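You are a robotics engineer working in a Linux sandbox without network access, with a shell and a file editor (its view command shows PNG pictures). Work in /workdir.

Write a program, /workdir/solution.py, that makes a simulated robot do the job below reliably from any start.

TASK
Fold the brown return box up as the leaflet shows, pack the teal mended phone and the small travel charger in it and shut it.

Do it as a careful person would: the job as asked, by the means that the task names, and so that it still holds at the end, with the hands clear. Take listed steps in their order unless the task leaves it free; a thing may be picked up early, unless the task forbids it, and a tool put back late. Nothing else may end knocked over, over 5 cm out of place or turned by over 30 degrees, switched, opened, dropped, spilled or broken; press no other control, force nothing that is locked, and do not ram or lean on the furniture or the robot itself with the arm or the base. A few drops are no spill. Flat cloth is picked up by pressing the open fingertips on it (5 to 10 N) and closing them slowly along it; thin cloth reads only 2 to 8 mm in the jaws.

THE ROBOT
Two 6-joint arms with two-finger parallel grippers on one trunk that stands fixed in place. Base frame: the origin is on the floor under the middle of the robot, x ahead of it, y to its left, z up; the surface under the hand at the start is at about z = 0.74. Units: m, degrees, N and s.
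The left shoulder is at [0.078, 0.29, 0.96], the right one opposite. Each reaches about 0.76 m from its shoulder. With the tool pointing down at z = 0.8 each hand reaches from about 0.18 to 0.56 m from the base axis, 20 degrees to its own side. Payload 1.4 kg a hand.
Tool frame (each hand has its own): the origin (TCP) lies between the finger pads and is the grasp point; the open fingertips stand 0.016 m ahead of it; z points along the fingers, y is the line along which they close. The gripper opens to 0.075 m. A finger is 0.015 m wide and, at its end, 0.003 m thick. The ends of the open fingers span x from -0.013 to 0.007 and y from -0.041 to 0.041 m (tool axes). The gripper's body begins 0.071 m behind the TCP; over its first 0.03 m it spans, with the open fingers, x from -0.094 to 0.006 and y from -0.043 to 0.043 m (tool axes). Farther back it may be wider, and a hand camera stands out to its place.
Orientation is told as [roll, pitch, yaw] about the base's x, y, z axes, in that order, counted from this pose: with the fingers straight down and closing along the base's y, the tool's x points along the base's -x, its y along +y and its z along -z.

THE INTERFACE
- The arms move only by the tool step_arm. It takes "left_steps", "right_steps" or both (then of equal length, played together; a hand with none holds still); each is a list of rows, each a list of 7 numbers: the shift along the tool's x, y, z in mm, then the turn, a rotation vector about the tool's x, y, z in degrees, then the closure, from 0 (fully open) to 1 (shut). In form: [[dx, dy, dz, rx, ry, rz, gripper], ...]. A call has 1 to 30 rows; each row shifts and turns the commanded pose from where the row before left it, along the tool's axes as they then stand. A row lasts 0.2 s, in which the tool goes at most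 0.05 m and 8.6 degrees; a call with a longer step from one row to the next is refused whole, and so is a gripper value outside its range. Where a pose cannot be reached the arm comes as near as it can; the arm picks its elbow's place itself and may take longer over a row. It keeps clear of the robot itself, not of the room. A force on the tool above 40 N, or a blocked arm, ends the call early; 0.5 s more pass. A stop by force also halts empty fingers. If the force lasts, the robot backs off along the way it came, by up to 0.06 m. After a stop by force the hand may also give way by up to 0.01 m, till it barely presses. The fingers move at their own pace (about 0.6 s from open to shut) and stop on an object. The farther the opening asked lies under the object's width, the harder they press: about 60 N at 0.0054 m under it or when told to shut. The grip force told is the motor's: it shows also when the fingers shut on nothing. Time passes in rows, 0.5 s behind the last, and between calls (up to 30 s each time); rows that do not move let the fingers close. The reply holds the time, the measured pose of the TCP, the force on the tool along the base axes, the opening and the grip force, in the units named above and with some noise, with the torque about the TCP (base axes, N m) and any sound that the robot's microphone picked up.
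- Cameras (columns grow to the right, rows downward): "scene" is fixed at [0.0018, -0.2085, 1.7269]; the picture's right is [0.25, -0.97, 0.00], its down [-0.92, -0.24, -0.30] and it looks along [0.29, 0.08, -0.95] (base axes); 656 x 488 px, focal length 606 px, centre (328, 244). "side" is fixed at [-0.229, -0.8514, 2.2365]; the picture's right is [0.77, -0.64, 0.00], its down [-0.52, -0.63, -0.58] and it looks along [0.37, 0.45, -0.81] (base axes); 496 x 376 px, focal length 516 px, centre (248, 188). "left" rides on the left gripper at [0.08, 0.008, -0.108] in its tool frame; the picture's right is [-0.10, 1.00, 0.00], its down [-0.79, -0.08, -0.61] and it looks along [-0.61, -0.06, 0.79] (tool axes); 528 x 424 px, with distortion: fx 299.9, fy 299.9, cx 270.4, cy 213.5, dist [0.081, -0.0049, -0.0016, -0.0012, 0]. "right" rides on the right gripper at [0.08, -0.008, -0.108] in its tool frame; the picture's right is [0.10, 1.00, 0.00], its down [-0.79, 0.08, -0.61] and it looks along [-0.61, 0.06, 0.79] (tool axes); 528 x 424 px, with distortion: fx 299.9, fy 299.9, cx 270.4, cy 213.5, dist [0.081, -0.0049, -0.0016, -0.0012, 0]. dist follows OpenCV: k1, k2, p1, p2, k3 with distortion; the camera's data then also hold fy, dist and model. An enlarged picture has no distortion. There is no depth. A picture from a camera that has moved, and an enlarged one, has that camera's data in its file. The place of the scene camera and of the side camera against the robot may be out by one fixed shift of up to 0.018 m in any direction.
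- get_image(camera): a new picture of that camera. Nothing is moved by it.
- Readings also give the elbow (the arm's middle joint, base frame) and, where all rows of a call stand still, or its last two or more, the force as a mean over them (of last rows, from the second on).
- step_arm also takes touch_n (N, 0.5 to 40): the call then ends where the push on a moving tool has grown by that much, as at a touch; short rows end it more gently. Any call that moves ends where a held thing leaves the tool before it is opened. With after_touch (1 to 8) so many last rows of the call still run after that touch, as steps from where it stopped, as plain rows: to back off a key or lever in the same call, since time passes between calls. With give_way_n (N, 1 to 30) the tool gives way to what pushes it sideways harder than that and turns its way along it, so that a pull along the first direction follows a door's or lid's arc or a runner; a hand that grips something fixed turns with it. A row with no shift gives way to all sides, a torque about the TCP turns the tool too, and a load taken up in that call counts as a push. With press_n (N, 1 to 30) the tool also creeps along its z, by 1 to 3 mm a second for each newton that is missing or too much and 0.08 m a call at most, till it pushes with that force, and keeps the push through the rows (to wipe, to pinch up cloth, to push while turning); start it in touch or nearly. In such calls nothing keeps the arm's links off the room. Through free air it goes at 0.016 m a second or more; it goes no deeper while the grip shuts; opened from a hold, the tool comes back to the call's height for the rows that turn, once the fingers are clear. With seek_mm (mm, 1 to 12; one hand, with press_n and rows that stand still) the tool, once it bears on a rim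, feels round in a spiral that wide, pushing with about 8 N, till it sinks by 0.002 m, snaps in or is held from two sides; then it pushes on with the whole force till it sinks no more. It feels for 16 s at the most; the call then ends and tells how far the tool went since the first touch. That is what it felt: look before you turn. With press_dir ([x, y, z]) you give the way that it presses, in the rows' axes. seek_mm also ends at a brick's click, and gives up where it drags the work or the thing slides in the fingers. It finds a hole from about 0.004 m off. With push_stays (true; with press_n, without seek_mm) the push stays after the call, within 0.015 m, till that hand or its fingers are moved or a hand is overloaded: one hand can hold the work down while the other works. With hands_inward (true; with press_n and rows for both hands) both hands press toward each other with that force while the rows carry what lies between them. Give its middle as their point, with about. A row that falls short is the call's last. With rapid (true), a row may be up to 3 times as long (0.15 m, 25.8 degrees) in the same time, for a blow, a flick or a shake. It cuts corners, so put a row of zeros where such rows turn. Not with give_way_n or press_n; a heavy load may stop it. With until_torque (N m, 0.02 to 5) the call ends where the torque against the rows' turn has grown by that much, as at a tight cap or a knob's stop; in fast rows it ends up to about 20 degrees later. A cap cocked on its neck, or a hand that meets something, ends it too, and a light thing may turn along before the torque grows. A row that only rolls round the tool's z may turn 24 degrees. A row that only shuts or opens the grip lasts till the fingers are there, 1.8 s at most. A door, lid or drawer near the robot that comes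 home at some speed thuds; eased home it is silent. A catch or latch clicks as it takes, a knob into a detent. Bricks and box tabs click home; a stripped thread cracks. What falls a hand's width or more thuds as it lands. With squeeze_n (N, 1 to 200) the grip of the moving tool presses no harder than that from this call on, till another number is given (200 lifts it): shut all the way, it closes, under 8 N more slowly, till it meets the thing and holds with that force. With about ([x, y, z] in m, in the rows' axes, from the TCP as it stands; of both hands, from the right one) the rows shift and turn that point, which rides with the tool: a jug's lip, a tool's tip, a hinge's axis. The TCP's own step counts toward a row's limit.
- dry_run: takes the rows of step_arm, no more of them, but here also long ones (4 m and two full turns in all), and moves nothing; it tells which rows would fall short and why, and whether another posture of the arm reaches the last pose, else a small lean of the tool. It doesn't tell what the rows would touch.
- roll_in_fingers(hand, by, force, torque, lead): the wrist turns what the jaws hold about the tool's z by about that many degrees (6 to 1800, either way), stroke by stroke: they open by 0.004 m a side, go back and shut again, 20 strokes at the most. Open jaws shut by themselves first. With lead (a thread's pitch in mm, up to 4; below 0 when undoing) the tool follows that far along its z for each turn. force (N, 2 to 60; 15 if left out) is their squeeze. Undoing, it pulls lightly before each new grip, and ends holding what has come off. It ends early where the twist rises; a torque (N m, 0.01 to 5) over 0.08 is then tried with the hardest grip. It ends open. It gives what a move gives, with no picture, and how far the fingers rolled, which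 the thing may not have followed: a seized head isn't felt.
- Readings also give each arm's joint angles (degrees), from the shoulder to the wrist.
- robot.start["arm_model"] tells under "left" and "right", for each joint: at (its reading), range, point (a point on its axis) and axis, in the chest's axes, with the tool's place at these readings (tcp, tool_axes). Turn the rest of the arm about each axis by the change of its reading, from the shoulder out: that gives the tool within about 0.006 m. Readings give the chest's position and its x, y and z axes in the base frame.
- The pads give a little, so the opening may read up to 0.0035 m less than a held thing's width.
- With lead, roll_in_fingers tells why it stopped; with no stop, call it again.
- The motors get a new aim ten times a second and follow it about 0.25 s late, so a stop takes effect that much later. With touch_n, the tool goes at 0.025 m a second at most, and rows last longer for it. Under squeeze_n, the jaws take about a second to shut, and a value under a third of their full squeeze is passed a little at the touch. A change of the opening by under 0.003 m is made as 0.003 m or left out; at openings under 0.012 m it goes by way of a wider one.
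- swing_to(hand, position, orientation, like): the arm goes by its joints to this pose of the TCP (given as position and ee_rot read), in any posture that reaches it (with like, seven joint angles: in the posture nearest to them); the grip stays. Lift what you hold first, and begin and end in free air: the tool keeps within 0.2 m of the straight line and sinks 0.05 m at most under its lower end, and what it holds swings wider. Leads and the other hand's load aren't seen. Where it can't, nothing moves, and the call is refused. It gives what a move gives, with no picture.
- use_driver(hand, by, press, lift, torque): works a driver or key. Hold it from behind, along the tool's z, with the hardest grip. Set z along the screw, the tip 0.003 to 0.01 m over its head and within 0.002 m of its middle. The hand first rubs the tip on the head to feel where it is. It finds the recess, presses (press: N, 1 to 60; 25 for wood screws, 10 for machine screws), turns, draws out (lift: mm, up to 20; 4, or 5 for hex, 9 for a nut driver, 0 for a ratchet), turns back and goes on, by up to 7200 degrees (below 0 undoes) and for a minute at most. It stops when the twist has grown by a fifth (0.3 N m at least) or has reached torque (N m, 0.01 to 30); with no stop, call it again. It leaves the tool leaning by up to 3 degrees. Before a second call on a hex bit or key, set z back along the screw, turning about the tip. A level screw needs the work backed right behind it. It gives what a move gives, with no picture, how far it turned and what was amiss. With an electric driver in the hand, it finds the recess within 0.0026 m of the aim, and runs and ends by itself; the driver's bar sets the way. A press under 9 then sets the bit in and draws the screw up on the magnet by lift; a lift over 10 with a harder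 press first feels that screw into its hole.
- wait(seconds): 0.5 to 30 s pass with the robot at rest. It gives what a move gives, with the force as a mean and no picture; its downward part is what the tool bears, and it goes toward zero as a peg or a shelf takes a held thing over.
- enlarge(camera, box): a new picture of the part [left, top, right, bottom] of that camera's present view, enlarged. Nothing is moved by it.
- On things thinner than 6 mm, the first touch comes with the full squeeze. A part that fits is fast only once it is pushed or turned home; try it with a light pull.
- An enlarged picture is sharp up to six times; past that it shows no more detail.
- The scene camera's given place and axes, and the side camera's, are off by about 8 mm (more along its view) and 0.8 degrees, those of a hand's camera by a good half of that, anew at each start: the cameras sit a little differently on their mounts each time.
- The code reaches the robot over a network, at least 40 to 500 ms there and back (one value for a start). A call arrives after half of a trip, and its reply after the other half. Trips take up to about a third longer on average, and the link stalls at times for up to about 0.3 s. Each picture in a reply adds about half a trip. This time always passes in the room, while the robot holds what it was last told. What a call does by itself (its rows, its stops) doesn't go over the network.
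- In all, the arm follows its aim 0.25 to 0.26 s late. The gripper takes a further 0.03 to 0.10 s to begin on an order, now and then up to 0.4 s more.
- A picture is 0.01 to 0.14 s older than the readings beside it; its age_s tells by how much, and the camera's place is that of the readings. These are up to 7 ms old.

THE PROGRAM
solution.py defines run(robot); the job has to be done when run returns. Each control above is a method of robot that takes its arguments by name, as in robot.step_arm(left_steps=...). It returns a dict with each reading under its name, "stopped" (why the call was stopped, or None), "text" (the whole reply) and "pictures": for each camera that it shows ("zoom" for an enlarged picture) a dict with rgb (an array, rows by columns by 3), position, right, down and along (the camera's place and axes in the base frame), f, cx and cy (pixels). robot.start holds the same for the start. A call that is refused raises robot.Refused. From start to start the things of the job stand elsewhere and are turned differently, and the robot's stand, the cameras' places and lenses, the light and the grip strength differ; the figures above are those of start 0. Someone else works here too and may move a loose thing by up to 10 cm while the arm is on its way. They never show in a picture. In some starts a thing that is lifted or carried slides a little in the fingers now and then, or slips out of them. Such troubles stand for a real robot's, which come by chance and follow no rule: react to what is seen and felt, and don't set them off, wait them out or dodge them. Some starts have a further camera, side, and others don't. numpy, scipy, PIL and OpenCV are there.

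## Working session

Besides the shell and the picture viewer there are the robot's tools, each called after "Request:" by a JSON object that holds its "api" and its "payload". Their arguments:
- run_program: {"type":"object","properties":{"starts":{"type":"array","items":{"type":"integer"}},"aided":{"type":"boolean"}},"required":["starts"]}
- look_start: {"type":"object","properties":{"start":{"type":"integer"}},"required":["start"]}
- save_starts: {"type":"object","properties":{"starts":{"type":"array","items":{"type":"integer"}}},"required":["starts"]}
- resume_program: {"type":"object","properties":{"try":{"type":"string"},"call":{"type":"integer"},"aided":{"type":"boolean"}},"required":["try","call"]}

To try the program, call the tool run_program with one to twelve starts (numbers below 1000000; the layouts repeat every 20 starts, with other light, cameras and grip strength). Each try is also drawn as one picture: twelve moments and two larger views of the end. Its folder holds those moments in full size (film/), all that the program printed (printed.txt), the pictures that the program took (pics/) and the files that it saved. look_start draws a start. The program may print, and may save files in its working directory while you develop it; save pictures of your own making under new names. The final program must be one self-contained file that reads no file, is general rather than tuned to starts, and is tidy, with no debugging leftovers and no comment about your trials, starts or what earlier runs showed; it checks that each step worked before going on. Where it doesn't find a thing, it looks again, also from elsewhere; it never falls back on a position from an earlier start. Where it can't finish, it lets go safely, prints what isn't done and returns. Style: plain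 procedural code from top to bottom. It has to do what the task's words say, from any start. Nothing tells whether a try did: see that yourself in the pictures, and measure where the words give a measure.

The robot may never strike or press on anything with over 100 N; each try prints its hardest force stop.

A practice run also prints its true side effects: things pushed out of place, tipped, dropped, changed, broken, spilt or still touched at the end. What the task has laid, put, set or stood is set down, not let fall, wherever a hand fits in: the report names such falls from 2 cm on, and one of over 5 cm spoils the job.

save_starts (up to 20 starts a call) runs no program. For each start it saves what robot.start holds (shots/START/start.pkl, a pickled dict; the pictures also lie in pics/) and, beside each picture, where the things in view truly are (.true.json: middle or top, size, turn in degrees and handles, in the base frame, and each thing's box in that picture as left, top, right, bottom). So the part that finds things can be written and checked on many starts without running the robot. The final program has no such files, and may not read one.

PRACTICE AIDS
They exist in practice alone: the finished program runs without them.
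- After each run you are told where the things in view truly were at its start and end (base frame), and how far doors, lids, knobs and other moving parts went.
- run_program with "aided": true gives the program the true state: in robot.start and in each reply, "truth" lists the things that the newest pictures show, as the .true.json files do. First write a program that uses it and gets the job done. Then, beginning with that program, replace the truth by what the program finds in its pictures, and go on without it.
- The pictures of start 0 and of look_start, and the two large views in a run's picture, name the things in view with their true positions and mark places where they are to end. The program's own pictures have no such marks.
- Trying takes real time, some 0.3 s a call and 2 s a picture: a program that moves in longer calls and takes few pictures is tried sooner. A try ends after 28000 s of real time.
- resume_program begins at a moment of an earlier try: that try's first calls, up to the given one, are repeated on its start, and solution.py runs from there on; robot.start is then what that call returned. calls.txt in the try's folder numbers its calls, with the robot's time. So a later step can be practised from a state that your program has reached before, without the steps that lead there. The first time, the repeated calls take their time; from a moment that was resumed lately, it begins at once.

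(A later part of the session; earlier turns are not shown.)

Request:
{"api": "run_program", "payload": {"starts": [42,43,45,47,50,51,52,53,57,59], "aided": true}}

```text
start 42: the program ran to its end; ended at 1231 s after 896 calls; force stops 0; side effects: none; picture: runs/164_start42/film.png
truly, at the start (base frame, m): brown return box middle [0.51, 0.247, 0.747], turned 135.0 degrees; teal mended phone middle [0.472, -0.142, 0.754], turned -161.0 degrees; brown return box inside top [0.508, 0.246, 0.749], turned 135.0 degrees; small travel charger middle [0.411, -0.047, 0.757], turned -152.0 degrees; brown return box right front ear middle [0.497, 0.377, 0.747], turned to -0.0 degrees (shut 90.0, open 0.0); brown return box right side middle [0.439, 0.319, 0.747], turned to 0.0 degrees (shut 90.0, open 0.0); brown return box right back ear middle [0.382, 0.262, 0.747], turned to 0.0 degrees (shut 90.0, open 0.0); brown return box right lid wing middle [0.332, 0.2, 0.747], turned to 0.0 degrees (shut 90.0, open 0.0); brown return box front wall middle [0.568, 0.304, 0.747], turned to -0.0 degrees (shut 90.0, open 0.0); brown return box wall top middle [0.584, 0.32, 0.747], turned to 0.0 degrees (shut 90.0, open 0.0); brown return box inner wall middle [0.6, 0.336, 0.747], turned to 0.0 degrees (shut 90.0, open 0.0)
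truly, at the end (base frame, m): brown return box middle [0.352, 0.129, 0.747], turned -6.0 degrees; teal mended phone middle [0.348, 0.15, 0.757], turned 175.0 degrees; brown return box inside top [0.352, 0.13, 0.749], turned -6.0 degrees; small travel charger middle [0.338, -0.146, 0.757], turned -152.0 degrees; brown return box lid flap middle [0.369, 0.298, 0.864], turned to 61.5 degrees (shut 90.0, open 0.0); brown return box left lid wing middle [0.289, 0.261, 0.823], turned to 93.7 degrees (shut 90.0, open 0.0); brown return box lid middle [0.366, 0.261, 0.811], turned to 5.1 degrees (shut 90.0, open 0.0); brown return box right lid wing middle [0.441, 0.245, 0.823], turned to 89.8 degrees (shut 90.0, open 0.0); brown return box left back ear middle [0.298, 0.192, 0.767], turned to 91.8 degrees (shut 90.0, open 0.0); brown return box back wall middle [0.36, 0.205, 0.76], turned to 38.5 degrees (shut 90.0, open 0.0); brown return box left side middle [0.27, 0.137, 0.767], turned to 88.8 degrees (shut 90.0, open 0.0); brown return box right back ear middle [0.417, 0.18, 0.767], turned to 91.2 degrees (shut 90.0, open 0.0); brown return box left front ear middle [0.289, 0.076, 0.767], turned to 89.5 degrees (shut 90.0, open 0.0); brown return box wall top middle [0.346, 0.07, 0.787], turned to 80.0 degrees (shut 90.0, open 0.0)
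truly, parts that move: brown return box right front ear turns from 90 (shut) to 0 (open) degrees: -0 at the start, -4.3 to 150.9 on the way, 89.5 at the end; brown return box right side turns from 90 (shut) to 0 (open) degrees: 0 at the start, -0.9 to 136.4 on the way, 88.4 at the end; brown return box right back ear turns from 90 (shut) to 0 (open) degrees: 0 at the start, -4.3 to 169.5 on the way, 91.2 at the end; brown return box right lid wing turns from 90 (shut) to 0 (open) degrees: 0 at the start, 0 to 166.4 on the way, 89.8 at the end; brown return box front wall turns from 90 (shut) to 0 (open) degrees: -0 at the start, -0.9 to 91.7 on the way, 89.3 at the end; brown return box wall top turns from 90 (shut) to 0 (open) degrees: 0 at the start, -0.2 to 98.2 on the way, 80 at the end; brown return box inner wall turns from 90 (shut) to 0 (open) degrees: 0 at the start, 0 to 109.4 on the way, 98.8 at the end; brown return box back wall turns from 90 (shut) to 0 (open) degrees: -0 at the start, -0.4 to 90.7 on the way, 38.5 at the end
cal 0.62 2.0 [(7, 10), (6, 8)] edge 0.343 0 0.295
64 room 507,250,135
82 lay th 424,274,90
c -3 128 first 425,280,91 Lside 70(71)
f 2.1 r 58 f 3.5 c 0 193 second 426,277,90 ERR [-1.8 -0.9  0.9] Rside 79(78)
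lag 4 215 move t 379,171,1
321 ears 379,174,1 LfrE 79(82) LbkE 93(92) RfrE 79 RbkE 92(92)
aside 15 f 3.2 f 3.2 >> 405 click, click p 4 419 front 377,181,1
lag 2 441 move t 346,90,0
486 back 345,89,0 bk 42(41)
f 6.3 [ the other arm] r 50 f 1.4 c 0 553 flap 345,90,-0 flap 67(62)
lag 3 576 move t 485,175,91
f 6.3 r 50 f 4.2 c 0 684 left w 489,180,93 Lwing 90(94)
f 5.6 r 58 f 0.7 c 1 786 right  492,177,91 Rwing 92(90)
lag 7 808 move t 350,131,-6
phone 0.06 [56.5 41.6  0. ] -0.37
848 phone 350,131,-6
charger 0.06 [ 265.6 -105.1    0. ] -0.35
Could not charger this time: the right hand cannot reach its work
864 charge 350,131,-6 ERR [ 0.2 -1.7  0.4]
charger 0.06 [ 265.6 -109.1    0. ] -0.45
Could not charger this time: the right hand cannot reach its work
880 charge 350,131,-6
charger 0.06 [ 265.1 -107.1    0. ] -0.32
Could not charger this time: the right hand cannot reach its work
896 charge 350,131,-6 ERR [ 0.2 -1.7  0.4]
NOT DONE: could not charger

start 43: the program ran to its end; ended at 1297 s after 1024 calls; force stops 1, the hardest at 40 N; side effects: none; picture: runs/164_start43/film.png
truly, at the start (base frame, m): brown return box middle [0.36, 0.168, 0.747], turned -36.0 degrees; teal mended phone middle [0.382, -0.218, 0.754], turned -21.0 degrees; brown return box inside top [0.361, 0.169, 0.749], turned -36.0 degrees; small travel charger middle [0.432, -0.121, 0.757], turned 101.0 degrees; brown return box front wall middle [0.313, 0.102, 0.747], turned to -0.0 degrees (shut 90.0, open 0.0); brown return box wall top middle [0.299, 0.083, 0.747], turned to 0.0 degrees (shut 90.0, open 0.0); brown return box inner wall middle [0.286, 0.065, 0.747], turned to 0.0 degrees (shut 90.0, open 0.0); brown return box left front ear middle [0.23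, 0.16, 0.747], turned to 0.0 degrees (shut 90.0, open 0.0); brown return box left side middle [0.278, 0.227, 0.747], turned to 0.0 degrees (shut 90.0, open 0.0); brown return box right front ear middle [0.394, 0.042, 0.747], turned to -0.0 degrees (shut 90.0, open 0.0); brown return box right side middle [0.442, 0.109, 0.747], turned to -0.0 degrees (shut 90.0, open 0.0); brown return box back wall middle [0.407, 0.234, 0.747], turned to 0.0 degrees (shut 90.0, open 0.0); brown return box left back ear middle [0.325, 0.292, 0.747], turned to 0.0 degrees (shut 90.0, open 0.0); brown return box right back ear middle [0.489, 0.174, 0.747], turned to 0.0 degrees (shut 90.0, open 0.0); brown return box lid middle [0.452, 0.296, 0.747], turned to -0.0 degrees (shut 90.0, open 0.0); brown return box left lid wing middle [0.379, 0.351, 0.747], turned to 0.0 degrees (shut 90.0, open 0.0)
truly, at the end (base frame, m): brown return box middle [0.347, 0.115, 0.747], turned -7.0 degrees; teal mended phone middle [0.349, 0.136, 0.757], turned -7.0 degrees; brown return box inside top [0.347, 0.116, 0.749], turned -7.0 degrees; small travel charger middle [0.349, 0.088, 0.76], turned -7.0 degrees; brown return box left back ear middle [0.295, 0.18, 0.766], turned to 89.4 degrees (shut 90.0, open 0.0); brown return box back wall middle [0.354, 0.177, 0.767], turned to 86.9 degrees (shut 90.0, open 0.0); brown return box left lid wing middle [0.271, 0.129, 0.77], turned to 91.5 degrees (shut 90.0, open 0.0); brown return box left side middle [0.266, 0.124, 0.767], turned to 91.5 degrees (shut 90.0, open 0.0); brown return box lid middle [0.348, 0.122, 0.784], turned to 95.1 degrees (shut 90.0, open 0.0); brown return box right back ear middle [0.413, 0.166, 0.767], turned to 89.3 degrees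 (shut 90.0, open 0.0)
truly, parts that move: brown return box front wall turns from 90 (shut) to 0 (open) degrees: -0 at the start, -1.6 to 91.7 on the way, 89.4 at the end; brown return box wall top turns from 90 (shut) to 0 (open) degrees: 0 at the start, -0.2 to 98.2 on the way, 78.8 at the end; brown return box inner wall turns from 90 (shut) to 0 (open) degrees: 0 at the start, 0 to 109.1 on the way, 99.9 at the end; brown return box left front ear turns from 90 (shut) to 0 (open) degrees: 0 at the start, 0 to 151.8 on the way, 89.5 at the end; brown return box left side turns from 90 (shut) to 0 (open) degrees: 0 at the start, -1.5 to 131.5 on the way, 91.5 at the end; brown return box right front ear turns from 90 (shut) to 0 (open) degrees: -0 at the start, -1.4 to 152.8 on the way, 89.5 at the end; brown return box right side turns from 90 (shut) to 0 (open) degrees: -0 at the start, -0 to 134.6 on the way, 89.5 at the end; brown return box back wall turns from 90 (shut) to 0 (open) degrees: 0 at the start, -0.7 to 90.7 on the way, 86.9 at the end
cal 0.67 2.0 [(7, 10), (7, 12)] edge 0.244 0 0.198
40 room 362,171,-35
61 lay th 375,170,-91
c -5 108 first 378,177,-92 Rside 70
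f 1.4 r 58 f 0.7 c -4 171 second 389,168,-91 Lside 74(72)
lag 8 194 move t 386,170,-0 ERR [-2.1  0.5 -0.9]
303 ears 388,172,0 Lside 68(69) LfrE 81(83) LbkE 95(95) RfrE 80 RbkE 92(92)
aside 15 f 3.2 f 3.2 STOP press_on_:1671/press_tab row 3 (left hand): the held thing left the tool; the comman
p 2 p 0 p 0 STOP press_on_:1671/press_tab row 3 (left hand): the force on the tool passed its limit a
p 3 456 front 392,165,-2 fr 90 top 89(75!) inner 91(104!) Lside 88(88) LfrE 90(90) Rside 88(88) RfrE 90
>> 476 click, click p 5 490 tabs 391,163,-2
lag 3 510 move t 344,67,0
555 back 343,66,1 bk 46(39) lid 0(8!)
f 4.9 r 58 f 0.7 c 1 624 flap 343,68,1 flap 59(60)
lag 4 646 move t m89/100 474,114,90 ERR [-4.5  0.   0.3]
f 4.9 [ the other arm] r 50 f 4.9 c -1 758 left w 479,120,92 ERR [-2.4 -0.5  0.3] Lwing 90
f 2.8 r 58 f 1.4 c 1 860 right  484,117,90 bk 30(35) lid 12(6) Rwing 93(92)
lag 7 884 move t 347,108,-6
917 phone 347,108,-6
953 charge 347,107,-6
STOP track:355/lead_lid row 3 (left hand): the held thing left the tool; the comman
z -2 1024 lid 348,118,-7 bk 88(87) lid 92(95) flap 86

start 45: the program ran to its end; ended at 1533 s after 987 calls; force stops 0; side effects: none; picture: runs/164_start45/film.png
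truly, at the start (base frame, m): brown return box middle [0.481, 0.249, 0.747], turned 134.0 degrees; teal mended phone middle [0.525, -0.035, 0.754], turned 40.0 degrees; brown return box inside top [0.479, 0.248, 0.749], turned 134.0 degrees; small travel charger middle [0.305, -0.094, 0.757], turned -83.0 degrees; brown return box right back ear middle [0.352, 0.265, 0.747], turned to 0.0 degrees (shut 90.0, open 0.0); brown return box right side middle [0.41, 0.321, 0.747], turned to 0.0 degrees (shut 90.0, open 0.0); brown return box right lid wing middle [0.303, 0.202, 0.747], turned to 0.0 degrees (shut 90.0, open 0.0); brown return box back wall middle [0.422, 0.192, 0.747], turned to -0.0 degrees (shut 90.0, open 0.0); brown return box lid middle [0.368, 0.139, 0.747], turned to 0.0 degrees (shut 90.0, open 0.0); brown return box right front ear middle [0.469, 0.379, 0.747], turned to -0.0 degrees (shut 90.0, open 0.0); brown return box front wall middle [0.539, 0.306, 0.747], turned to -0.0 degrees (shut 90.0, open 0.0); brown return box lid flap middle [0.317, 0.089, 0.747], turned to 0.0 degrees (shut 90.0, open 0.0); brown return box wall top middle [0.555, 0.322, 0.747], turned to 0.0 degrees (shut 90.0, open 0.0); brown return box left back ear middle [0.494, 0.121, 0.747], turned to 0.0 degrees (shut 90.0, open 0.0); brown return box left side middle [0.551, 0.177, 0.747], turned to 0.0 degrees (shut 90.0, open 0.0); brown return box inner wall middle [0.571, 0.338, 0.747], turned to 0.0 degrees (shut 90.0, open 0.0)
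truly, at the end (base frame, m): brown return box middle [0.366, 0.122, 0.747], turned -8.0 degrees; teal mended phone middle [0.37, 0.141, 0.757], turned -4.0 degrees; brown return box inside top [0.366, 0.124, 0.749], turned -8.0 degrees; small travel charger middle [0.351, 0.101, 0.76], turned 172.0 degrees; brown return box left back ear middle [0.316, 0.188, 0.766], turned to 89.4 degrees (shut 90.0, open 0.0); brown return box back wall middle [0.375, 0.184, 0.767], turned to 86.9 degrees (shut 90.0, open 0.0); brown return box left lid wing middle [0.291, 0.138, 0.771], turned to 94.1 degrees (shut 90.0, open 0.0); brown return box left side middle [0.286, 0.134, 0.767], turned to 92.0 degrees (shut 90.0, open 0.0); brown return box lid middle [0.367, 0.129, 0.785], turned to 94.5 degrees (shut 90.0, open 0.0); brown return box right back ear middle [0.433, 0.171, 0.767], turned to 89.3 degrees (shut 90.0, open 0.0); brown return box left front ear middle [0.301, 0.072, 0.766], turned to 89.5 degrees (shut 90.0, open 0.0)
truly, parts that move: brown return box right back ear turns from 90 (shut) to 0 (open) degrees: 0 at the start, -7.9 to 168.3 on the way, 89.3 at the end; brown return box right side turns from 90 (shut) to 0 (open) degrees: 0 at the start, -1.5 to 138.2 on the way, 89.8 at the end; brown return box right lid wing turns from 90 (shut) to 0 (open) degrees: 0 at the start, 0 to 172 on the way, 95.1 at the end; brown return box back wall turns from 90 (shut) to 0 (open) degrees: -0 at the start, -0.4 to 90.6 on the way, 86.9 at the end; brown return box lid turns from 90 (shut) to 0 (open) degrees: 0 at the start, -0.3 to 95.6 on the way, 94.5 at the end; brown return box right front ear turns from 90 (shut) to 0 (open) degrees: -0 at the start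, -8 to 149.7 on the way, 89.5 at the end; brown return box front wall turns from 90 (shut) to 0 (open) degrees: -0 at the start, -0.8 to 91.7 on the way, 89.3 at the end; brown return box lid flap turns from 90 (shut) to 0 (open) degrees: 0 at the start, 0 to 133.5 on the way, 84.9 at the end
cal 0.75 2.5 [(7, 6), (7, 8)] edge 0.348 3 0.249
66 room 470,256,135
88 lay th 423,281,91
c -7 134 first 424,290,93 Lside 73(72)
f 2.1 r 58 f 7.0 c -2 202 second 427,287,91 Rside 78(82)
lag 6 225 move t 389,167,3 ERR [-2.3 -0.4 -0.8]
332 ears 391,170,3 ERR [-1.7  0.2 -0.7] LfrE 81(84) LbkE 94(94) RfrE 81 RbkE 91(92)
aside 15 f 2.5 f 2.5 p 3 p 8 >> 449 click, click p 4 463 front 384,179,3
lag 3 480 move t 357,88,3
525 back 359,90,3 bk 42(41) lid 8(7)
f 4.2 r 58 f 0.0 c 1 589 flap 359,91,3 ERR [-2.   0.1 -0.8] bk 36(37) flap 64(57!)
lag 3 609 move t 484,183,91 flap 64(57!)
f 4.2 r 50 f 2.1 c -1 708 left w 488,190,93 flap 64(56!) Lwing 91(94)
f 5.6 r 58 f 0.7 c 2 803 right  490,188,91 flap 64(56!) Rwing 97(96)
lag 6 826 move t 359,132,-6
Could not phone this time: the phone is not where it was
844 phone 359,132,-6
883 phone 359,132,-6
917 charge 359,132,-6
z -8 987 lid 357,128,-7 bk 88(87) lid 92(94) flap 86

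start 47: the program ran to its end; ended at 1494 s after 968 calls; force stops 0; side effects: none; picture: runs/164_start47/film.png
truly, at the start (base frame, m): brown return box middle [0.507, 0.18, 0.747], turned 7.0 degrees; teal mended phone middle [0.541, -0.162, 0.754], turned 64.0 degrees; brown return box inside top [0.507, 0.182, 0.749], turned 7.0 degrees; small travel charger middle [0.411, -0.083, 0.757], turned 56.0 degrees; brown return box left lid wing middle [0.397, 0.327, 0.747], turned to 0.0 degrees (shut 90.0, open 0.0); brown return box lid flap middle [0.479, 0.407, 0.747], turned to -0.0 degrees (shut 90.0, open 0.0); brown return box left back ear middle [0.397, 0.247, 0.747], turned to 0.0 degrees (shut 90.0, open 0.0); brown return box lid middle [0.488, 0.336, 0.747], turned to -0.0 degrees (shut 90.0, open 0.0); brown return box back wall middle [0.497, 0.261, 0.747], turned to 0.0 degrees (shut 90.0, open 0.0); brown return box right lid wing middle [0.578, 0.35, 0.747], turned to 0.0 degrees (shut 90.0, open 0.0); brown return box left side middle [0.407, 0.167, 0.747], turned to -0.0 degrees (shut 90.0, open 0.0)
truly, at the end (base frame, m): brown return box middle [0.422, 0.12, 0.747], turned -6.0 degrees; teal mended phone middle [0.429, 0.143, 0.757], turned -6.0 degrees; brown return box inside top [0.422, 0.122, 0.749], turned -6.0 degrees; brown return box left back ear middle [0.369, 0.184, 0.767], turned to 89.5 degrees (shut 90.0, open 0.0); brown return box left lid wing middle [0.347, 0.133, 0.77], turned to 93.3 degrees (shut 90.0, open 0.0); brown return box back wall middle [0.428, 0.182, 0.767], turned to 87.0 degrees (shut 90.0, open 0.0); brown return box left side middle [0.341, 0.128, 0.767], turned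 to 89.7 degrees (shut 90.0, open 0.0); brown return box lid middle [0.423, 0.127, 0.784], turned to 95.6 degrees (shut 90.0, open 0.0)
truly, parts that move: brown return box left lid wing turns from 90 (shut) to 0 (open) degrees: 0 at the start, 0 to 172 on the way, 93.3 at the end; brown return box lid flap turns from 90 (shut) to 0 (open) degrees: -0 at the start, -0 to 113.5 on the way, 83.8 at the end; brown return box left back ear turns from 90 (shut) to 0 (open) degrees: 0 at the start, -2.2 to 170.8 on the way, 89.5 at the end; brown return box lid turns from 90 (shut) to 0 (open) degrees: -0 at the start, -0.9 to 95.6 on the way, 95.6 at the end; brown return box back wall turns from 90 (shut) to 0 (open) degrees: 0 at the start, -1.3 to 90.8 on the way, 87 at the end; brown return box right lid wing turns from 90 (shut) to 0 (open) degrees: 0 at the start, 0 to 172 on the way, 94.8 at the end; brown return box left side turns from 90 (shut) to 0 (open) degrees: -0 at the start, -0 to 135.5 on the way, 89.7 at the end; brown return box left front ear turns from 90 (shut) to 0 (open) degrees: -0 at the start, -2.2 to 151.5 on the way, 89.5 at the end
cal 0.78 2.5 [(7, 6), (7, 8)] edge 0.31 -1 0.388
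40 room 521,176,7
62 lay th 495,238,91 ERR [-2.  -0.1  0.1]
c -2 108 first 496,242,92 ERR [-2.2 -1.1 -0.7] Lside 73
f 1.4 r 58 f 7.0 c -1 174 second 498,239,89 ERR [-1.2 -1.9 -0.2] Rside 78(82)
lag 5 196 move t m94/100 430,174,1
307 ears 431,179,1 LfrE 82(83) LbkE 93(94) RfrE 79 RbkE 92(94)
aside 22.5 f 1.8 f 1.8 >> 390 click, click p 6 STOP press_tab:1703/lock_fron row 3 (left hand): the held thing left the tool; the comman
405 front 427,190,1
lag 3 426 move t 428,89,-1
470 back 425,86,-2 bk 44(42)
f 4.2 r 58 f 0.0 c 0 536 flap 425,88,-2 bk 38(39) flap 102(61!)
lag 5 559 move t 555,137,90 flap 101(61!)
f 4.9 r 42 f 7.0 c -1 685 left w 558,143,92 flap 101(61!) Lwing 93
f 2.8 r 58 f 1.4 c 2 781 right  562,140,90 flap 101(61!) Rwing 94(95)
lag 7 805 move t 432,104,-6 ERR [-1.8 -0.3 -0.5] flap 101(61!)
Could not phone this time: the phone is not where it was
822 phone 432,104,-6 ERR [-1.8 -0.3 -0.5] flap 101(61!)
phone 0.03 [-4.6 -4.2  0. ] -0.82
861 phone 432,104,-6 flap 101(61!)
897 charge 432,103,-6 ERR [-2.3 -0.3 -0.8] flap 101(61!)
STOP track:355/lead_lid row 3 (left hand): the held thing left the tool; the comman
z -3 968 lid m95/100 434,116,-6 ERR [-1.7 -0.2  0.1] bk 86(87) lid 92(96) flap 86

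start 50: the program ran to its end; ended at 1374 s after 995 calls; force stops 0; side effects: none; picture: runs/164_start50/film.png
truly, at the start (base frame, m): brown return box middle [0.372, 0.291, 0.747], turned -90.0 degrees; teal mended phone middle [0.463, -0.084, 0.754], turned -86.0 degrees; brown return box inside top [0.374, 0.291, 0.749], turned -90.0 degrees; small travel charger middle [0.351, -0.008, 0.757], turned 76.0 degrees; brown return box front wall middle [0.291, 0.291, 0.747], turned to -0.0 degrees (shut 90.0, open 0.0); brown return box wall top middle [0.268, 0.291, 0.747], turned to 0.0 degrees (shut 90.0, open 0.0); brown return box inner wall middle [0.245, 0.29, 0.747], turned to 0.0 degrees (shut 90.0, open 0.0); brown return box right front ear middle [0.29, 0.19, 0.747], turned to -0.0 degrees (shut 90.0, open 0.0); brown return box right side middle [0.372, 0.19, 0.747], turned to 0.0 degrees (shut 90.0, open 0.0); brown return box left front ear middle [0.289, 0.391, 0.747], turned to -0.0 degrees (shut 90.0, open 0.0); brown return box left side middle [0.372, 0.392, 0.747], turned to -0.0 degrees (shut 90.0, open 0.0); brown return box back wall middle [0.453, 0.291, 0.747], turned to 0.0 degrees (shut 90.0, open 0.0); brown return box right back ear middle [0.453, 0.19, 0.747], turned to 0.0 degrees (shut 90.0, open 0.0); brown return box left back ear middle [0.452, 0.392, 0.747], turned to 0.0 degrees (shut 90.0, open 0.0); brown return box lid middle [0.529, 0.291, 0.747], turned to 0.0 degrees (shut 90.0, open 0.0); brown return box right lid wing middle [0.532, 0.2, 0.747], turned to 0.0 degrees (shut 90.0, open 0.0)
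truly, at the end (base frame, m): brown return box middle [0.338, 0.15, 0.747], turned -7.0 degrees; teal mended phone middle [0.342, 0.17, 0.757], turned 175.0 degrees; brown return box inside top [0.339, 0.151, 0.749], turned -7.0 degrees; small travel charger middle [0.347, 0.126, 0.76], turned -7.0 degrees; brown return box left back ear middle [0.286, 0.215, 0.767], turned to 89.3 degrees (shut 90.0, open 0.0); brown return box back wall middle [0.346, 0.212, 0.767], turned to 86.9 degrees (shut 90.0, open 0.0); brown return box left lid wing middle [0.262, 0.164, 0.771], turned to 89.6 degrees (shut 90.0, open 0.0); brown return box left side middle [0.257, 0.159, 0.767], turned to 89.6 degrees (shut 90.0, open 0.0); brown return box lid middle [0.339, 0.157, 0.785], turned to 94.4 degrees (shut 90.0, open 0.0); brown return box right back ear middle [0.404, 0.201, 0.767], turned to 89.3 degrees (shut 90.0, open 0.0); brown return box left front ear middle [0.275, 0.098, 0.767], turned to 89.5 degrees (shut 90.0, open 0.0); brown return box right lid wing middle [0.415, 0.146, 0.771], turned to 92.7 degrees (shut 90.0, open 0.0); brown return box wall top middle [0.332, 0.092, 0.787], turned to 78.5 degrees (shut 90.0, open 0.0); brown return box lid flap middle [0.333, 0.1, 0.769], turned to 85.0 degrees (shut 90.0, open 0.0); brown return box right side middle [0.419, 0.14, 0.767], turned to 89.7 degrees (shut 90.0, open 0.0); brown return box inner wall middle [0.332, 0.095, 0.769], turned to 100.3 degrees (shut 90.0, open 0.0)
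truly, parts that move: brown return box front wall turns from 90 (shut) to 0 (open) degrees: -0 at the start, -1.2 to 91.6 on the way, 89.4 at the end; brown return box wall top turns from 90 (shut) to 0 (open) degrees: 0 at the start, -0.2 to 98.2 on the way, 78.5 at the end; brown return box inner wall turns from 90 (shut) to 0 (open) degrees: 0 at the start, 0 to 109 on the way, 100.3 at the end; brown return box right front ear turns from 90 (shut) to 0 (open) degrees: -0 at the start, -6.4 to 151.3 on the way, 89.5 at the end; brown return box right side turns from 90 (shut) to 0 (open) degrees: 0 at the start, 0 to 137.8 on the way, 89.7 at the end; brown return box left front ear turns from 90 (shut) to 0 (open) degrees: -0 at the start, -4.9 to 147.9 on the way, 89.5 at the end; brown return box left side turns from 90 (shut) to 0 (open) degrees: -0 at the start, -0.4 to 136.6 on the way, 89.6 at the end; brown return box back wall turns from 90 (shut) to 0 (open) degrees: 0 at the start, -0.6 to 90.7 on the way, 86.9 at the end
cal 0.66 2.5 [(7, 10), (7, 14)] edge 0.357 -1 0.225
68 room 376,292,-90
c -6 115 first 378,299,-91 Rside 73(73)
f 1.4 r 58 f 4.9 c -2 182 second 384,284,-89 ERR [-0.1 -1.8  0. ] Lside 64(68)
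lag 3 204 move t 385,184,-89
r 58 f 4.9 c -3 250 second 391,179,-87 Lside 78(81)
lag 5 273 move t 385,171,-1
376 ears 386,173,-1 LfrE 81(81) LbkE 89(91) RfrE 80 RbkE 91(93)
aside 15 f 3.9 f 3.9 >> 460 click, click p 4 STOP press_tab:1703/lock_fron row 4 (left hand): the held thing left the tool; the comman
475 front 382,178,-1
lag 3 496 move t 341,91,-1
539 back 341,89,-0 ERR [-1.1 -4.2  0.5] bk 26(38!) lid 24(12!) LbkE 83(91!) RbkE 84(92!)
f 5.6 r 58 f 1.4 c 1 608 flap m90/100 341,99,-1 ERR [-0.8  4.  -0.1] bk 42(33!) lid 0(9!) flap 61(68!) LbkE 96(91) RbkE 97(92)
lag 3 627 move t 477,189,90 ERR [-2.9  0.5  0.1] bk 41(33!) lid 0(9!)
f 4.9 r 50 f 1.4 c 1 727 left w 482,195,93 Lwing 90(90)
f 2.1 r 58 f 2.8 c 1 829 right  485,193,92 Rwing 92(94)
lag 5 852 move t 346,144,-6
phone 0.03 [ 0.5 -9.4  0. ] -0.86
SHORT set_down:2046/pack ["right row 4 (row 4:  meet the robot's body;  0.004 m and 0.0)"]
890 phone 346,144,-6
926 charge 346,144,-6
z -2 995 lid 342,151,-7 bk 88(87) lid 92(94) flap 86(85)

start 51: the program ran to its end; ended at 1411 s after 952 calls; force stops 0; side effects: none; picture: runs/164_start51/film.png
truly, at the start (base frame, m): brown return box middle [0.503, 0.169, 0.747], turned -93.0 degrees; teal mended phone middle [0.51, -0.158, 0.754], turned 116.0 degrees; brown return box inside top [0.504, 0.169, 0.749], turned -93.0 degrees; small travel charger middle [0.405, -0.106, 0.757], turned 83.0 degrees; brown return box inner wall middle [0.376, 0.176, 0.747], turned to 0.0 degrees (shut 90.0, open 0.0); brown return box wall top middle [0.399, 0.175, 0.747], turned to 0.0 degrees (shut 90.0, open 0.0); brown return box front wall middle [0.421, 0.173, 0.747], turned to -0.0 degrees (shut 90.0, open 0.0); brown return box left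 front ear middle [0.426, 0.274, 0.747], turned to -0.0 degrees (shut 90.0, open 0.0); brown return box right front ear middle [0.415, 0.073, 0.747], turned to -0.0 degrees (shut 90.0, open 0.0); brown return box left side middle [0.509, 0.27, 0.747], turned to 0.0 degrees (shut 90.0, open 0.0); brown return box right side middle [0.497, 0.068, 0.747], turned to 0.0 degrees (shut 90.0, open 0.0); brown return box back wall middle [0.584, 0.164, 0.747], turned to -0.0 degrees (shut 90.0, open 0.0); brown return box left back ear middle [0.589, 0.265, 0.747], turned to 0.0 degrees (shut 90.0, open 0.0); brown return box right back ear middle [0.577, 0.063, 0.747], turned to 0.0 degrees (shut 90.0, open 0.0); brown return box lid middle [0.66, 0.16, 0.747], turned to 0.0 degrees (shut 90.0, open 0.0); brown return box left lid wing middle [0.667, 0.251, 0.747], turned to 0.0 degrees (shut 90.0, open 0.0)
truly, at the end (base frame, m): brown return box middle [0.368, 0.123, 0.747], turned -9.0 degrees; brown return box inside top [0.369, 0.124, 0.749], turned -9.0 degrees; brown return box left back ear middle [0.319, 0.19, 0.767], turned to 89.5 degrees (shut 90.0, open 0.0); brown return box back wall middle [0.378, 0.185, 0.767], turned to 86.9 degrees (shut 90.0, open 0.0); brown return box left lid wing middle [0.294, 0.14, 0.771], turned to 93.5 degrees (shut 90.0, open 0.0); brown return box left side middle [0.288, 0.136, 0.767], turned to 89.4 degrees (shut 90.0, open 0.0); brown return box lid middle [0.369, 0.13, 0.785], turned to 94.4 degrees (shut 90.0, open 0.0); brown return box right back ear middle [0.436, 0.171, 0.767], turned to 89.7 degrees (shut 90.0, open 0.0); brown return box left front ear middle [0.302, 0.074, 0.767], turned to 89.5 degrees (shut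 90.0, open 0.0)
truly, parts that move: brown return box inner wall turns from 90 (shut) to 0 (open) degrees: 0 at the start, 0 to 109.7 on the way, 100 at the end; brown return box wall top turns from 90 (shut) to 0 (open) degrees: 0 at the start, -0.2 to 98.1 on the way, 78.8 at the end; brown return box front wall turns from 90 (shut) to 0 (open) degrees: -0 at the start, -1.1 to 91.8 on the way, 89.4 at the end; brown return box left front ear turns from 90 (shut) to 0 (open) degrees: -0 at the start, -0 to 152.3 on the way, 89.5 at the end; brown return box right front ear turns from 90 (shut) to 0 (open) degrees: -0 at the start, -3.8 to 148.9 on the way, 89.5 at the end; brown return box left side turns from 90 (shut) to 0 (open) degrees: 0 at the start, -3.5 to 129.7 on the way, 89.4 at the end; brown return box right side turns from 90 (shut) to 0 (open) degrees: 0 at the start, 0 to 136.4 on the way, 89.4 at the end; brown return box back wall turns from 90 (shut) to 0 (open) degrees: -0 at the start, -0.8 to 90.7 on the way, 86.9 at the end
cal 0.64 2.2 [(7, 6), (7, 6)] edge 0.305 -3 0.326
40 room 497,171,-93
62 lay th 377,224,-98
c -2 107 first 380,230,-99 Rside 70(71)
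f 1.4 r 58 f 2.1 c -3 172 second 386,220,-99 Lside 71(70)
lag 5 196 move t 381,170,-3
306 ears 383,173,-3 LfrE 82(85) LbkE 93(93) RfrE 78 RbkE 93(93)
aside 15 f 3.9 f 3.9 p 0 >> 406 click, click p 4 420 front 383,187,-2
lag 3 440 move t 358,94,-3
485 back 357,90,-4 bk 42(41)
f 5.6 [ the other arm] r 50 f 1.4 c 1 556 flap 357,91,-4 flap 62(62)
lag 4 580 move t 510,133,90
f 6.3 [ the other arm] r 50 f 1.4 c 1 681 left w 514,138,93 Lwing 92
f 6.3 r 58 f 0.7 c 1 787 right  518,135,90 Rwing 94(92)
lag 6 809 move t 365,114,-6
847 phone 365,114,-6
882 charge 365,113,-6
STOP track:355/shut_lid row 3 (left hand): the held thing left the tool; the comman
z -3 952 lid 362,126,-9 bk 89(87) lid 92(94) flap 86

start 52: the program ran to its end; ended at 1467 s after 1110 calls; force stops 0; side effects: none; picture: runs/164_start52/film.png
truly, at the start (base frame, m): brown return box middle [0.494, 0.263, 0.747], turned -73.0 degrees; teal mended phone middle [0.45, -0.063, 0.754], turned -55.0 degrees; brown return box inside top [0.496, 0.263, 0.749], turned -73.0 degrees; small travel charger middle [0.311, -0.119, 0.757], turned -175.0 degrees; brown return box left front ear middle [0.386, 0.335, 0.747], turned to 0.0 degrees (shut 90.0, open 0.0); brown return box left side middle [0.465, 0.359, 0.747], turned to -0.0 degrees (shut 90.0, open 0.0); brown return box left back ear middle [0.542, 0.383, 0.747], turned to 0.0 degrees (shut 90.0, open 0.0); brown return box inner wall middle [0.373, 0.226, 0.747], turned to 0.0 degrees (shut 90.0, open 0.0); brown return box wall top middle [0.395, 0.232, 0.747], turned to 0.0 degrees (shut 90.0, open 0.0); brown return box front wall middle [0.416, 0.239, 0.747], turned to -0.0 degrees (shut 90.0, open 0.0)
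truly, at the end (base frame, m): brown return box middle [0.336, 0.065, 0.747], turned -12.0 degrees; teal mended phone middle [0.339, 0.078, 0.757], turned 177.0 degrees; brown return box inside top [0.337, 0.067, 0.749], turned -12.0 degrees; small travel charger middle [0.32, 0.039, 0.76], turned 173.0 degrees; brown return box left lid wing middle [0.273, 0.134, 0.83], turned to 91.9 degrees (shut 90.0, open 0.0); brown return box lid flap middle [0.348, 0.12, 0.9], turned to -36.7 degrees (shut 90.0, open 0.0); brown return box lid middle [0.351, 0.132, 0.832], turned to 56.4 degrees (shut 90.0, open 0.0); brown return box left back ear middle [0.291, 0.135, 0.766], turned to 89.3 degrees (shut 90.0, open 0.0); brown return box back wall middle [0.352, 0.138, 0.763], turned to 51.5 degrees (shut 90.0, open 0.0); brown return box left side middle [0.257, 0.082, 0.767], turned to 91.9 degrees (shut 90.0, open 0.0); brown return box right lid wing middle [0.423, 0.102, 0.83], turned to 90.1 degrees (shut 90.0, open 0.0)
truly, parts that move: brown return box left front ear turns from 90 (shut) to 0 (open) degrees: 0 at the start, 0 to 151.9 on the way, 89.5 at the end; brown return box left side turns from 90 (shut) to 0 (open) degrees: -0 at the start, -3.4 to 131.1 on the way, 91.9 at the end; brown return box left back ear turns from 90 (shut) to 0 (open) degrees: 0 at the start, 0 to 168.7 on the way, 89.3 at the end; brown return box inner wall turns from 90 (shut) to 0 (open) degrees: 0 at the start, 0 to 109 on the way, 96.4 at the end; brown return box wall top turns from 90 (shut) to 0 (open) degrees: 0 at the start, -0.2 to 98.3 on the way, 82.5 at the end; brown return box front wall turns from 90 (shut) to 0 (open) degrees: -0 at the start, -1.1 to 91.6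 on the way, 89.3 at the end; brown return box right front ear turns from 90 (shut) to 0 (open) degrees: -0 at the start, -8.8 to 149.5 on the way, 89.5 at the end; brown return box back wall turns from 90 (shut) to 0 (open) degrees: -0 at the start, -0.3 to 90.7 on the way, 51.5 at the end
cal 0.71 2.8 [(7, 10), (5, 9)] edge 0.34 -1 0.251
38 room 500,261,-74
56 lay th 368,255,-95 ERR [-1.7  0.3 -0.5]
c -3 102 first 371,259,-95 Rside 74(74)
f 1.4 r 58 f 2.1 c -2 164 second 376,249,-94 ERR [-2.  -0.4 -0.3] Lside 72(71)
lag 5 187 move t 384,171,-1 ERR [-2.8 -0.2 -0.2]
296 ears 385,174,-1 ERR [-1.7  0.1 -0.1] LfrE 82(84) LbkE 90(91) RfrE 79 RbkE 90(91)
aside 15 f 2.5 f 2.5 >> 375 click, click p 4 389 front 383,179,-1 ERR [-2.  -0.6 -0.2]
lag 2 410 move t 340,92,-0 ERR [-2.2 -0.8  0.2]
453 back 339,90,-1 ERR [-2.5 -1.1  0. ] bk 36(41) lid 12(6)
f 4.9 [ the other arm] [ the other arm] r 42 f 0.7 c 1 522 flap 339,91,-1 ERR [-2.2 -1.  -0.3] bk 30(38!) lid 15(5!) flap 115(59!)
lag 3 544 move t 474,170,90 bk 30(38!) lid 15(5!) flap 115(59!)
f 4.2 [ the other arm] [ the other arm] r 42 f 2.1 c 1 648 left w 478,176,93 bk 30(39!) lid 15(5!) flap 115(59!) Lwing 90(93)
f 3.5 r 58 f 0.7 c 1 749 right  481,173,91 bk 30(39!) lid 15(5!) flap 115(59!) Rwing 92(92)
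lag 3 776 move t 347,131,-6 ERR [-2.  -0.8 -0.4] bk 30(39!) lid 15(5!) flap 110(59!)
813 phone 347,131,-6 ERR [-2.  -0.8 -0.4] bk 30(39!) lid 15(5!) flap 109(59!)
846 charge 347,131,-6 ERR [-1.7 -1.1 -0.4] bk 30(39!) lid 15(5!) flap 109(59!)
SHORT ease_off:370/release_f ['right row 1 (row 1:  meet the other arm;  0.007 m and 1.0)']
z 0 916 lid m74/100 348,162,-4 ERR [-1.3 11.7 -0.4] bk 78(51!) lid 20(51!) flap 86(12!) Rwing 102(91!)
917 lid 348,151,-4 ERR [-1.8  1.3 -0.4] bk 64(51!) lid 34(51!) flap 86(12!) Rwing 101(91!)
918 lid 348,150,-4 ERR [-2.1  0.  -0. ] bk 52(51) lid 49(51) flap 0(12!)
lag 5 937 move t 344,128,-6 flap 0(13!)
z 15 z -1 1020 lid 343,70,-9 flap 0(-34!)
lag 5 1040 move t 344,126,-6 ERR [-2.  -0.9  0.1] flap 0(-31!)
SHORT ease_off:370/release_f ['right row 1 (row 1:  meet the other arm;  0.003 m and 0.0)']
z 0 1110 lid 339,64,-12 flap 0(-37!)
NOT DONE: could not lid

start 53: the program ran to its end; ended at 1190 s after 846 calls; force stops 0; side effects: none; picture: runs/164_start53/film.png
truly, at the start (base frame, m): brown return box middle [0.463, 0.085, 0.747], turned 119.0 degrees; teal mended phone middle [0.235, -0.242, 0.754], turned -90.0 degrees; brown return box inside top [0.462, 0.084, 0.749], turned 119.0 degrees; small travel charger middle [0.317, -0.254, 0.757], turned -95.0 degrees; brown return box left lid wing middle [0.369, -0.073, 0.747], turned to 0.0 degrees (shut 90.0, open 0.0); brown return box lid flap middle [0.264, -0.027, 0.747], turned to 0.0 degrees (shut 90.0, open 0.0); brown return box lid middle [0.326, 0.008, 0.747], turned to 0.0 degrees (shut 90.0, open 0.0); black work board middle [0.457, -0.154, 0.743], turned -89.0 degrees; brown return box left back ear middle [0.443, -0.042, 0.747],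 turned to 0.0 degrees (shut 90.0, open 0.0); brown return box back wall middle [0.392, 0.045, 0.747], turned to -0.0 degrees (shut 90.0, open 0.0); brown return box right lid wing middle [0.279, 0.086, 0.747], turned to 0.0 degrees (shut 90.0, open 0.0); brown return box left side middle [0.513, -0.003, 0.747], turned to 0.0 degrees (shut 90.0, open 0.0); brown return box right back ear middle [0.343, 0.133, 0.747], turned to 0.0 degrees (shut 90.0, open 0.0); brown return box right side middle [0.413, 0.173, 0.747], turned to 0.0 degrees (shut 90.0, open 0.0); leaflet middle [0.619, -0.296, 0.879], turned -89.0 degrees; brown return box right front ear middle [0.485, 0.214, 0.747], turned to -0.0 degrees (shut 90.0, open 0.0)
truly, at the end (base frame, m): brown return box middle [0.348, 0.104, 0.747], turned -7.0 degrees; teal mended phone middle [0.239, -0.241, 0.769], turned -89.0 degrees; brown return box inside top [0.348, 0.106, 0.749], turned -7.0 degrees; small travel charger middle [0.318, -0.254, 0.757], turned -95.0 degrees; brown return box lid flap middle [0.368, 0.275, 0.862], turned to 65.0 degrees (shut 90.0, open 0.0); brown return box left lid wing middle [0.286, 0.239, 0.822], turned to 90.2 degrees (shut 90.0, open 0.0); brown return box lid middle [0.363, 0.237, 0.81], turned to 2.0 degrees (shut 90.0, open 0.0); brown return box right lid wing middle [0.438, 0.221, 0.822], turned to 94.6 degrees (shut 90.0, open 0.0); brown return box left back ear middle [0.295, 0.168, 0.767], turned to 91.5 degrees (shut 90.0, open 0.0); brown return box back wall middle [0.357, 0.18, 0.76], turned to 39.6 degrees (shut 90.0, open 0.0); brown return box left side middle [0.266, 0.114, 0.767], turned to 88.3 degrees (shut 90.0, open 0.0); brown return box right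 back ear middle [0.413, 0.155, 0.767], turned to 91.1 degrees (shut 90.0, open 0.0)
truly, parts that move: brown return box left lid wing turns from 90 (shut) to 0 (open) degrees: 0 at the start, 0 to 168.2 on the way, 90.2 at the end; brown return box lid flap turns from 90 (shut) to 0 (open) degrees: 0 at the start, 0 to 114.8 on the way, 65 at the end; brown return box lid turns from 90 (shut) to 0 (open) degrees: 0 at the start, -0.5 to 15.2 on the way, 2 at the end; brown return box left back ear turns from 90 (shut) to 0 (open) degrees: 0 at the start, -6.4 to 169.9 on the way, 91.5 at the end; brown return box back wall turns from 90 (shut) to 0 (open) degrees: -0 at the start, -1 to 90.7 on the way, 39.6 at the end; brown return box right lid wing turns from 90 (shut) to 0 (open) degrees: 0 at the start, 0 to 165.6 on the way, 94.6 at the end; brown return box left side turns from 90 (shut) to 0 (open) degrees: 0 at the start, 0 to 137.9 on the way, 88.3 at the end; brown return box right back ear turns from 90 (shut) to 0 (open) degrees: 0 at the start, -9.9 to 167.4 on the way, 91.1 at the end
cal 0.71 2.8 [(7, 8), (7, 8)] edge 0.193 1 0.195
40 room 467,89,120
58 lay th 426,125,91
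c -5 102 first 428,131,93 Lside 73
f 2.1 r 58 f 7.0 c 0 171 second 429,131,91 Rside 79(82)
lag 5 194 move t 382,122,4 ERR [-0.9  2.  -0.1]
297 ears 383,124,4 LfrE 81 LbkE 92(92) RfrE 79 RbkE 91(92)
aside 15 f 2.5 f 2.5 >> 379 click, click p 6 STOP ease_off:370/press_on_ row 2 (left hand): the held thing left the tool; the comman
394 front 385,133,4
lag 3 416 move t 348,19,2
459 back 350,15,1 bk 40(42)
f 2.8 r 58 f 2.8 c 1 523 flap 350,21,1 ERR [-2.   3.  -0.2] flap 62(65)
lag 5 546 move t 483,67,90
f 4.9 [ the other arm] r 50 f 1.4 c 0 646 left w 487,72,92 Lwing 92
f 2.8 r 58 f 1.4 c 1 751 right  490,70,91 Rwing 91(95)
lag 5 775 move t 351,108,-6
Could not phone this time: the phone is not in the fingers
799 phone 351,108,-6
Could not phone this time: the phone is not where it was
818 phone 351,108,-6
Could not phone this time: the phone is not in the fingers
846 phone 351,108,-6
NOT DONE: could not phone

start 57: the program ran to its end; ended at 1589 s after 1145 calls; force stops 0; side effects: none; picture: runs/164_start57/film.png
truly, at the start (base frame, m): brown return box middle [0.465, 0.187, 0.747], turned -169.0 degrees; teal mended phone middle [0.519, -0.172, 0.754], turned 147.0 degrees; brown return box inside top [0.465, 0.185, 0.749], turned -169.0 degrees; small travel charger middle [0.391, -0.178, 0.757], turned 164.0 degrees; brown return box right front ear middle [0.35, 0.248, 0.747], turned to -0.0 degrees (shut 90.0, open 0.0); brown return box inner wall middle [0.441, 0.311, 0.747], turned to -0.0 degrees (shut 90.0, open 0.0); brown return box wall top middle [0.445, 0.289, 0.747], turned to -0.0 degrees (shut 90.0, open 0.0); brown return box front wall middle [0.45, 0.266, 0.747], turned to -0.0 degrees (shut 90.0, open 0.0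); brown return box right side middle [0.366, 0.167, 0.747], turned to -0.0 degrees (shut 90.0, open 0.0); brown return box left front ear middle [0.548, 0.287, 0.747], turned to -0.0 degrees (shut 90.0, open 0.0)
truly, at the end (base frame, m): brown return box middle [0.361, 0.145, 0.747], turned -5.0 degrees; teal mended phone middle [0.359, 0.156, 0.757], turned 178.0 degrees; brown return box inside top [0.361, 0.147, 0.749], turned -5.0 degrees; small travel charger middle [0.351, 0.113, 0.76], turned 174.0 degrees; brown return box left lid wing middle [0.29, 0.209, 0.831], turned to 93.5 degrees (shut 90.0, open 0.0); brown return box lid flap middle [0.365, 0.193, 0.899], turned to 24.4 degrees (shut 90.0, open 0.0); brown return box lid middle [0.367, 0.217, 0.833], turned to 53.3 degrees (shut 90.0, open 0.0); brown return box left back ear middle [0.308, 0.209, 0.766], turned to 89.1 degrees (shut 90.0, open 0.0); brown return box back wall middle [0.368, 0.219, 0.763], turned to 51.4 degrees (shut 90.0, open 0.0); brown return box right lid wing middle [0.442, 0.196, 0.832], turned to 91.7 degrees (shut 90.0, open 0.0); brown return box left side middle [0.281, 0.152, 0.767], turned to 92.0 degrees (shut 90.0, open 0.0); brown return box right back ear middle [0.426, 0.199, 0.767], turned to 88.6 degrees (shut 90.0, open 0.0); brown return box left front ear middle [0.3, 0.092, 0.766], turned to 89.5 degrees (shut 90.0, open 0.0); brown return box wall top middle [0.356, 0.087, 0.787], turned to 82.1 degrees (shut 90.0, open 0.0); brown return box right side middle [0.443, 0.138, 0.767], turned to 88.5 degrees (shut 90.0, open 0.0); brown return box inner wall middle [0.356, 0.091, 0.768], turned to 96.8 degrees (shut 90.0, open 0.0)
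truly, parts that move: brown return box right front ear turns from 90 (shut) to 0 (open) degrees: -0 at the start, -2.4 to 150.7 on the way, 89.5 at the end; brown return box inner wall turns from 90 (shut) to 0 (open) degrees: -0 at the start, -0 to 108.8 on the way, 96.8 at the end; brown return box wall top turns from 90 (shut) to 0 (open) degrees: -0 at the start, -0.2 to 97.7 on the way, 82.1 at the end; brown return box front wall turns from 90 (shut) to 0 (open) degrees: -0 at the start, -1.6 to 91.7 on the way, 89.3 at the end; brown return box right side turns from 90 (shut) to 0 (open) degrees: -0 at the start, -0 to 135.6 on the way, 88.5 at the end; brown return box left front ear turns from 90 (shut) to 0 (open) degrees: -0 at the start, -0 to 153.6 on the way, 89.5 at the end; brown return box right back ear turns from 90 (shut) to 0 (open) degrees: 0 at the start, -2.4 to 167.8 on the way, 88.6 at the end; brown return box back wall turns from 90 (shut) to 0 (open) degrees: -0 at the start, -1.5 to 90.7 on the way, 51.4 at the end
cal 0.73 3.1 [(7, 8), (7, 6)] edge 0.239 0 0.298
40 room 453,186,-169
62 lay th 383,212,-85
81 lay th 369,182,-90
c -3 126 first 371,188,-90 Rside 70(70)
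f 2.1 r 58 f 1.4 c -4 187 second 380,179,-89 Lside 73(73)
lag 9 211 move t 386,167,-0
323 ears 386,171,-0 LfrE 83(85) LbkE 93(93) RfrE 80 RbkE 92(92)
aside 15 f 1.8 f 1.8 p 2 >> 415 click, click p 3 429 front 384,192,1
lag 4 449 move t 345,66,-0 ERR [-1.6  0.2  0.4]
492 back 343,60,-0 bk 42(41)
f 4.9 r 58 f 0.0 c 1 557 flap 343,62,-1 ERR [-1.7  0.4  0.1] flap 59(57)
lag 4 583 move t 487,110,90
f 5.6 [ the other arm] r 50 f 4.9 c -1 693 left w 492,117,92 Lwing 91
f 2.8 r 58 f 0.7 c 1 794 right  495,114,90 Rwing 95(93)
lag 6 818 move t 347,114,-7
854 phone 347,114,-7
890 charge 347,114,-7
z -1 959 lid m71/100 354,170,-5 ERR [ 2.7 37.6  0. ] bk 96(51!) lid 12(50!) flap 86(28!)
960 lid m69/100 353,170,-5 ERR [ 2.4 37.6  0. ] bk 96(51!) lid 12(50!) flap 86(28!)
967 lid m67/100 352,158,-5 ERR [ 1.4 25.6 -0.5] bk 96(51!) lid 6(50!) flap 124(28!) RbkE 98(89!) Rwing 102(93!)
968 lid m64/100 352,158,-4 ERR [ 0.7 25.6  0.5] bk 96(51!) lid 6(50!) flap 124(28!) RbkE 98(89!)
975 lid 350,133,-4 bk 78(51!) lid 18(50!) flap 48(28!) Rwing 106(93!)
lag 4 994 move t 347,111,-6 bk 78(52!) lid 19(51!) flap 48(32!) Rwing 106(93!)
STOP track:355/lead_lid row 1 (left hand): the held thing left the tool; the comman
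z -2 1061 lid 351,147,-6 bk 60(51!) lid 42(52!) flap 48(35!) Rwing 100(92!)
lag 4 1078 move t 348,114,-6 bk 62(52!) lid 42(53!) flap 48(35!)
STOP track:355/lead_lid row 3 (left hand): the held thing left the tool; the comman
z -2 1145 lid 349,145,-5 bk 66(51!) lid 36(53!) flap 48(24!) Rwing 100(92!)
NOT DONE: could not lid

start 59: the program ran to its end; ended at 1339 s after 975 calls; force stops 0; side effects: none; picture: runs/164_start59/film.png
truly, at the start (base frame, m): brown return box middle [0.487, 0.169, 0.747], turned -20.0 degrees; teal mended phone middle [0.529, -0.157, 0.754], turned 62.0 degrees; brown return box inside top [0.488, 0.17, 0.749], turned -20.0 degrees; small travel charger middle [0.493, -0.052, 0.757], turned 148.0 degrees; brown return box left lid wing middle [0.455, 0.35, 0.747], turned to 0.0 degrees (shut 90.0, open 0.0); brown return box left back ear middle [0.419, 0.278, 0.747], turned to 0.0 degrees (shut 90.0, open 0.0); brown return box lid flap middle [0.564, 0.384, 0.747], turned to -0.0 degrees (shut 90.0, open 0.0); brown return box lid middle [0.54, 0.317, 0.747], turned to -0.0 degrees (shut 90.0, open 0.0); brown return box left side middle [0.392, 0.203, 0.747], turned to 0.0 degrees (shut 90.0, open 0.0); brown return box back wall middle [0.515, 0.245, 0.747], turned to 0.0 degrees (shut 90.0, open 0.0); brown return box right lid wing middle [0.627, 0.289, 0.747], turned to 0.0 degrees (shut 90.0, open 0.0)
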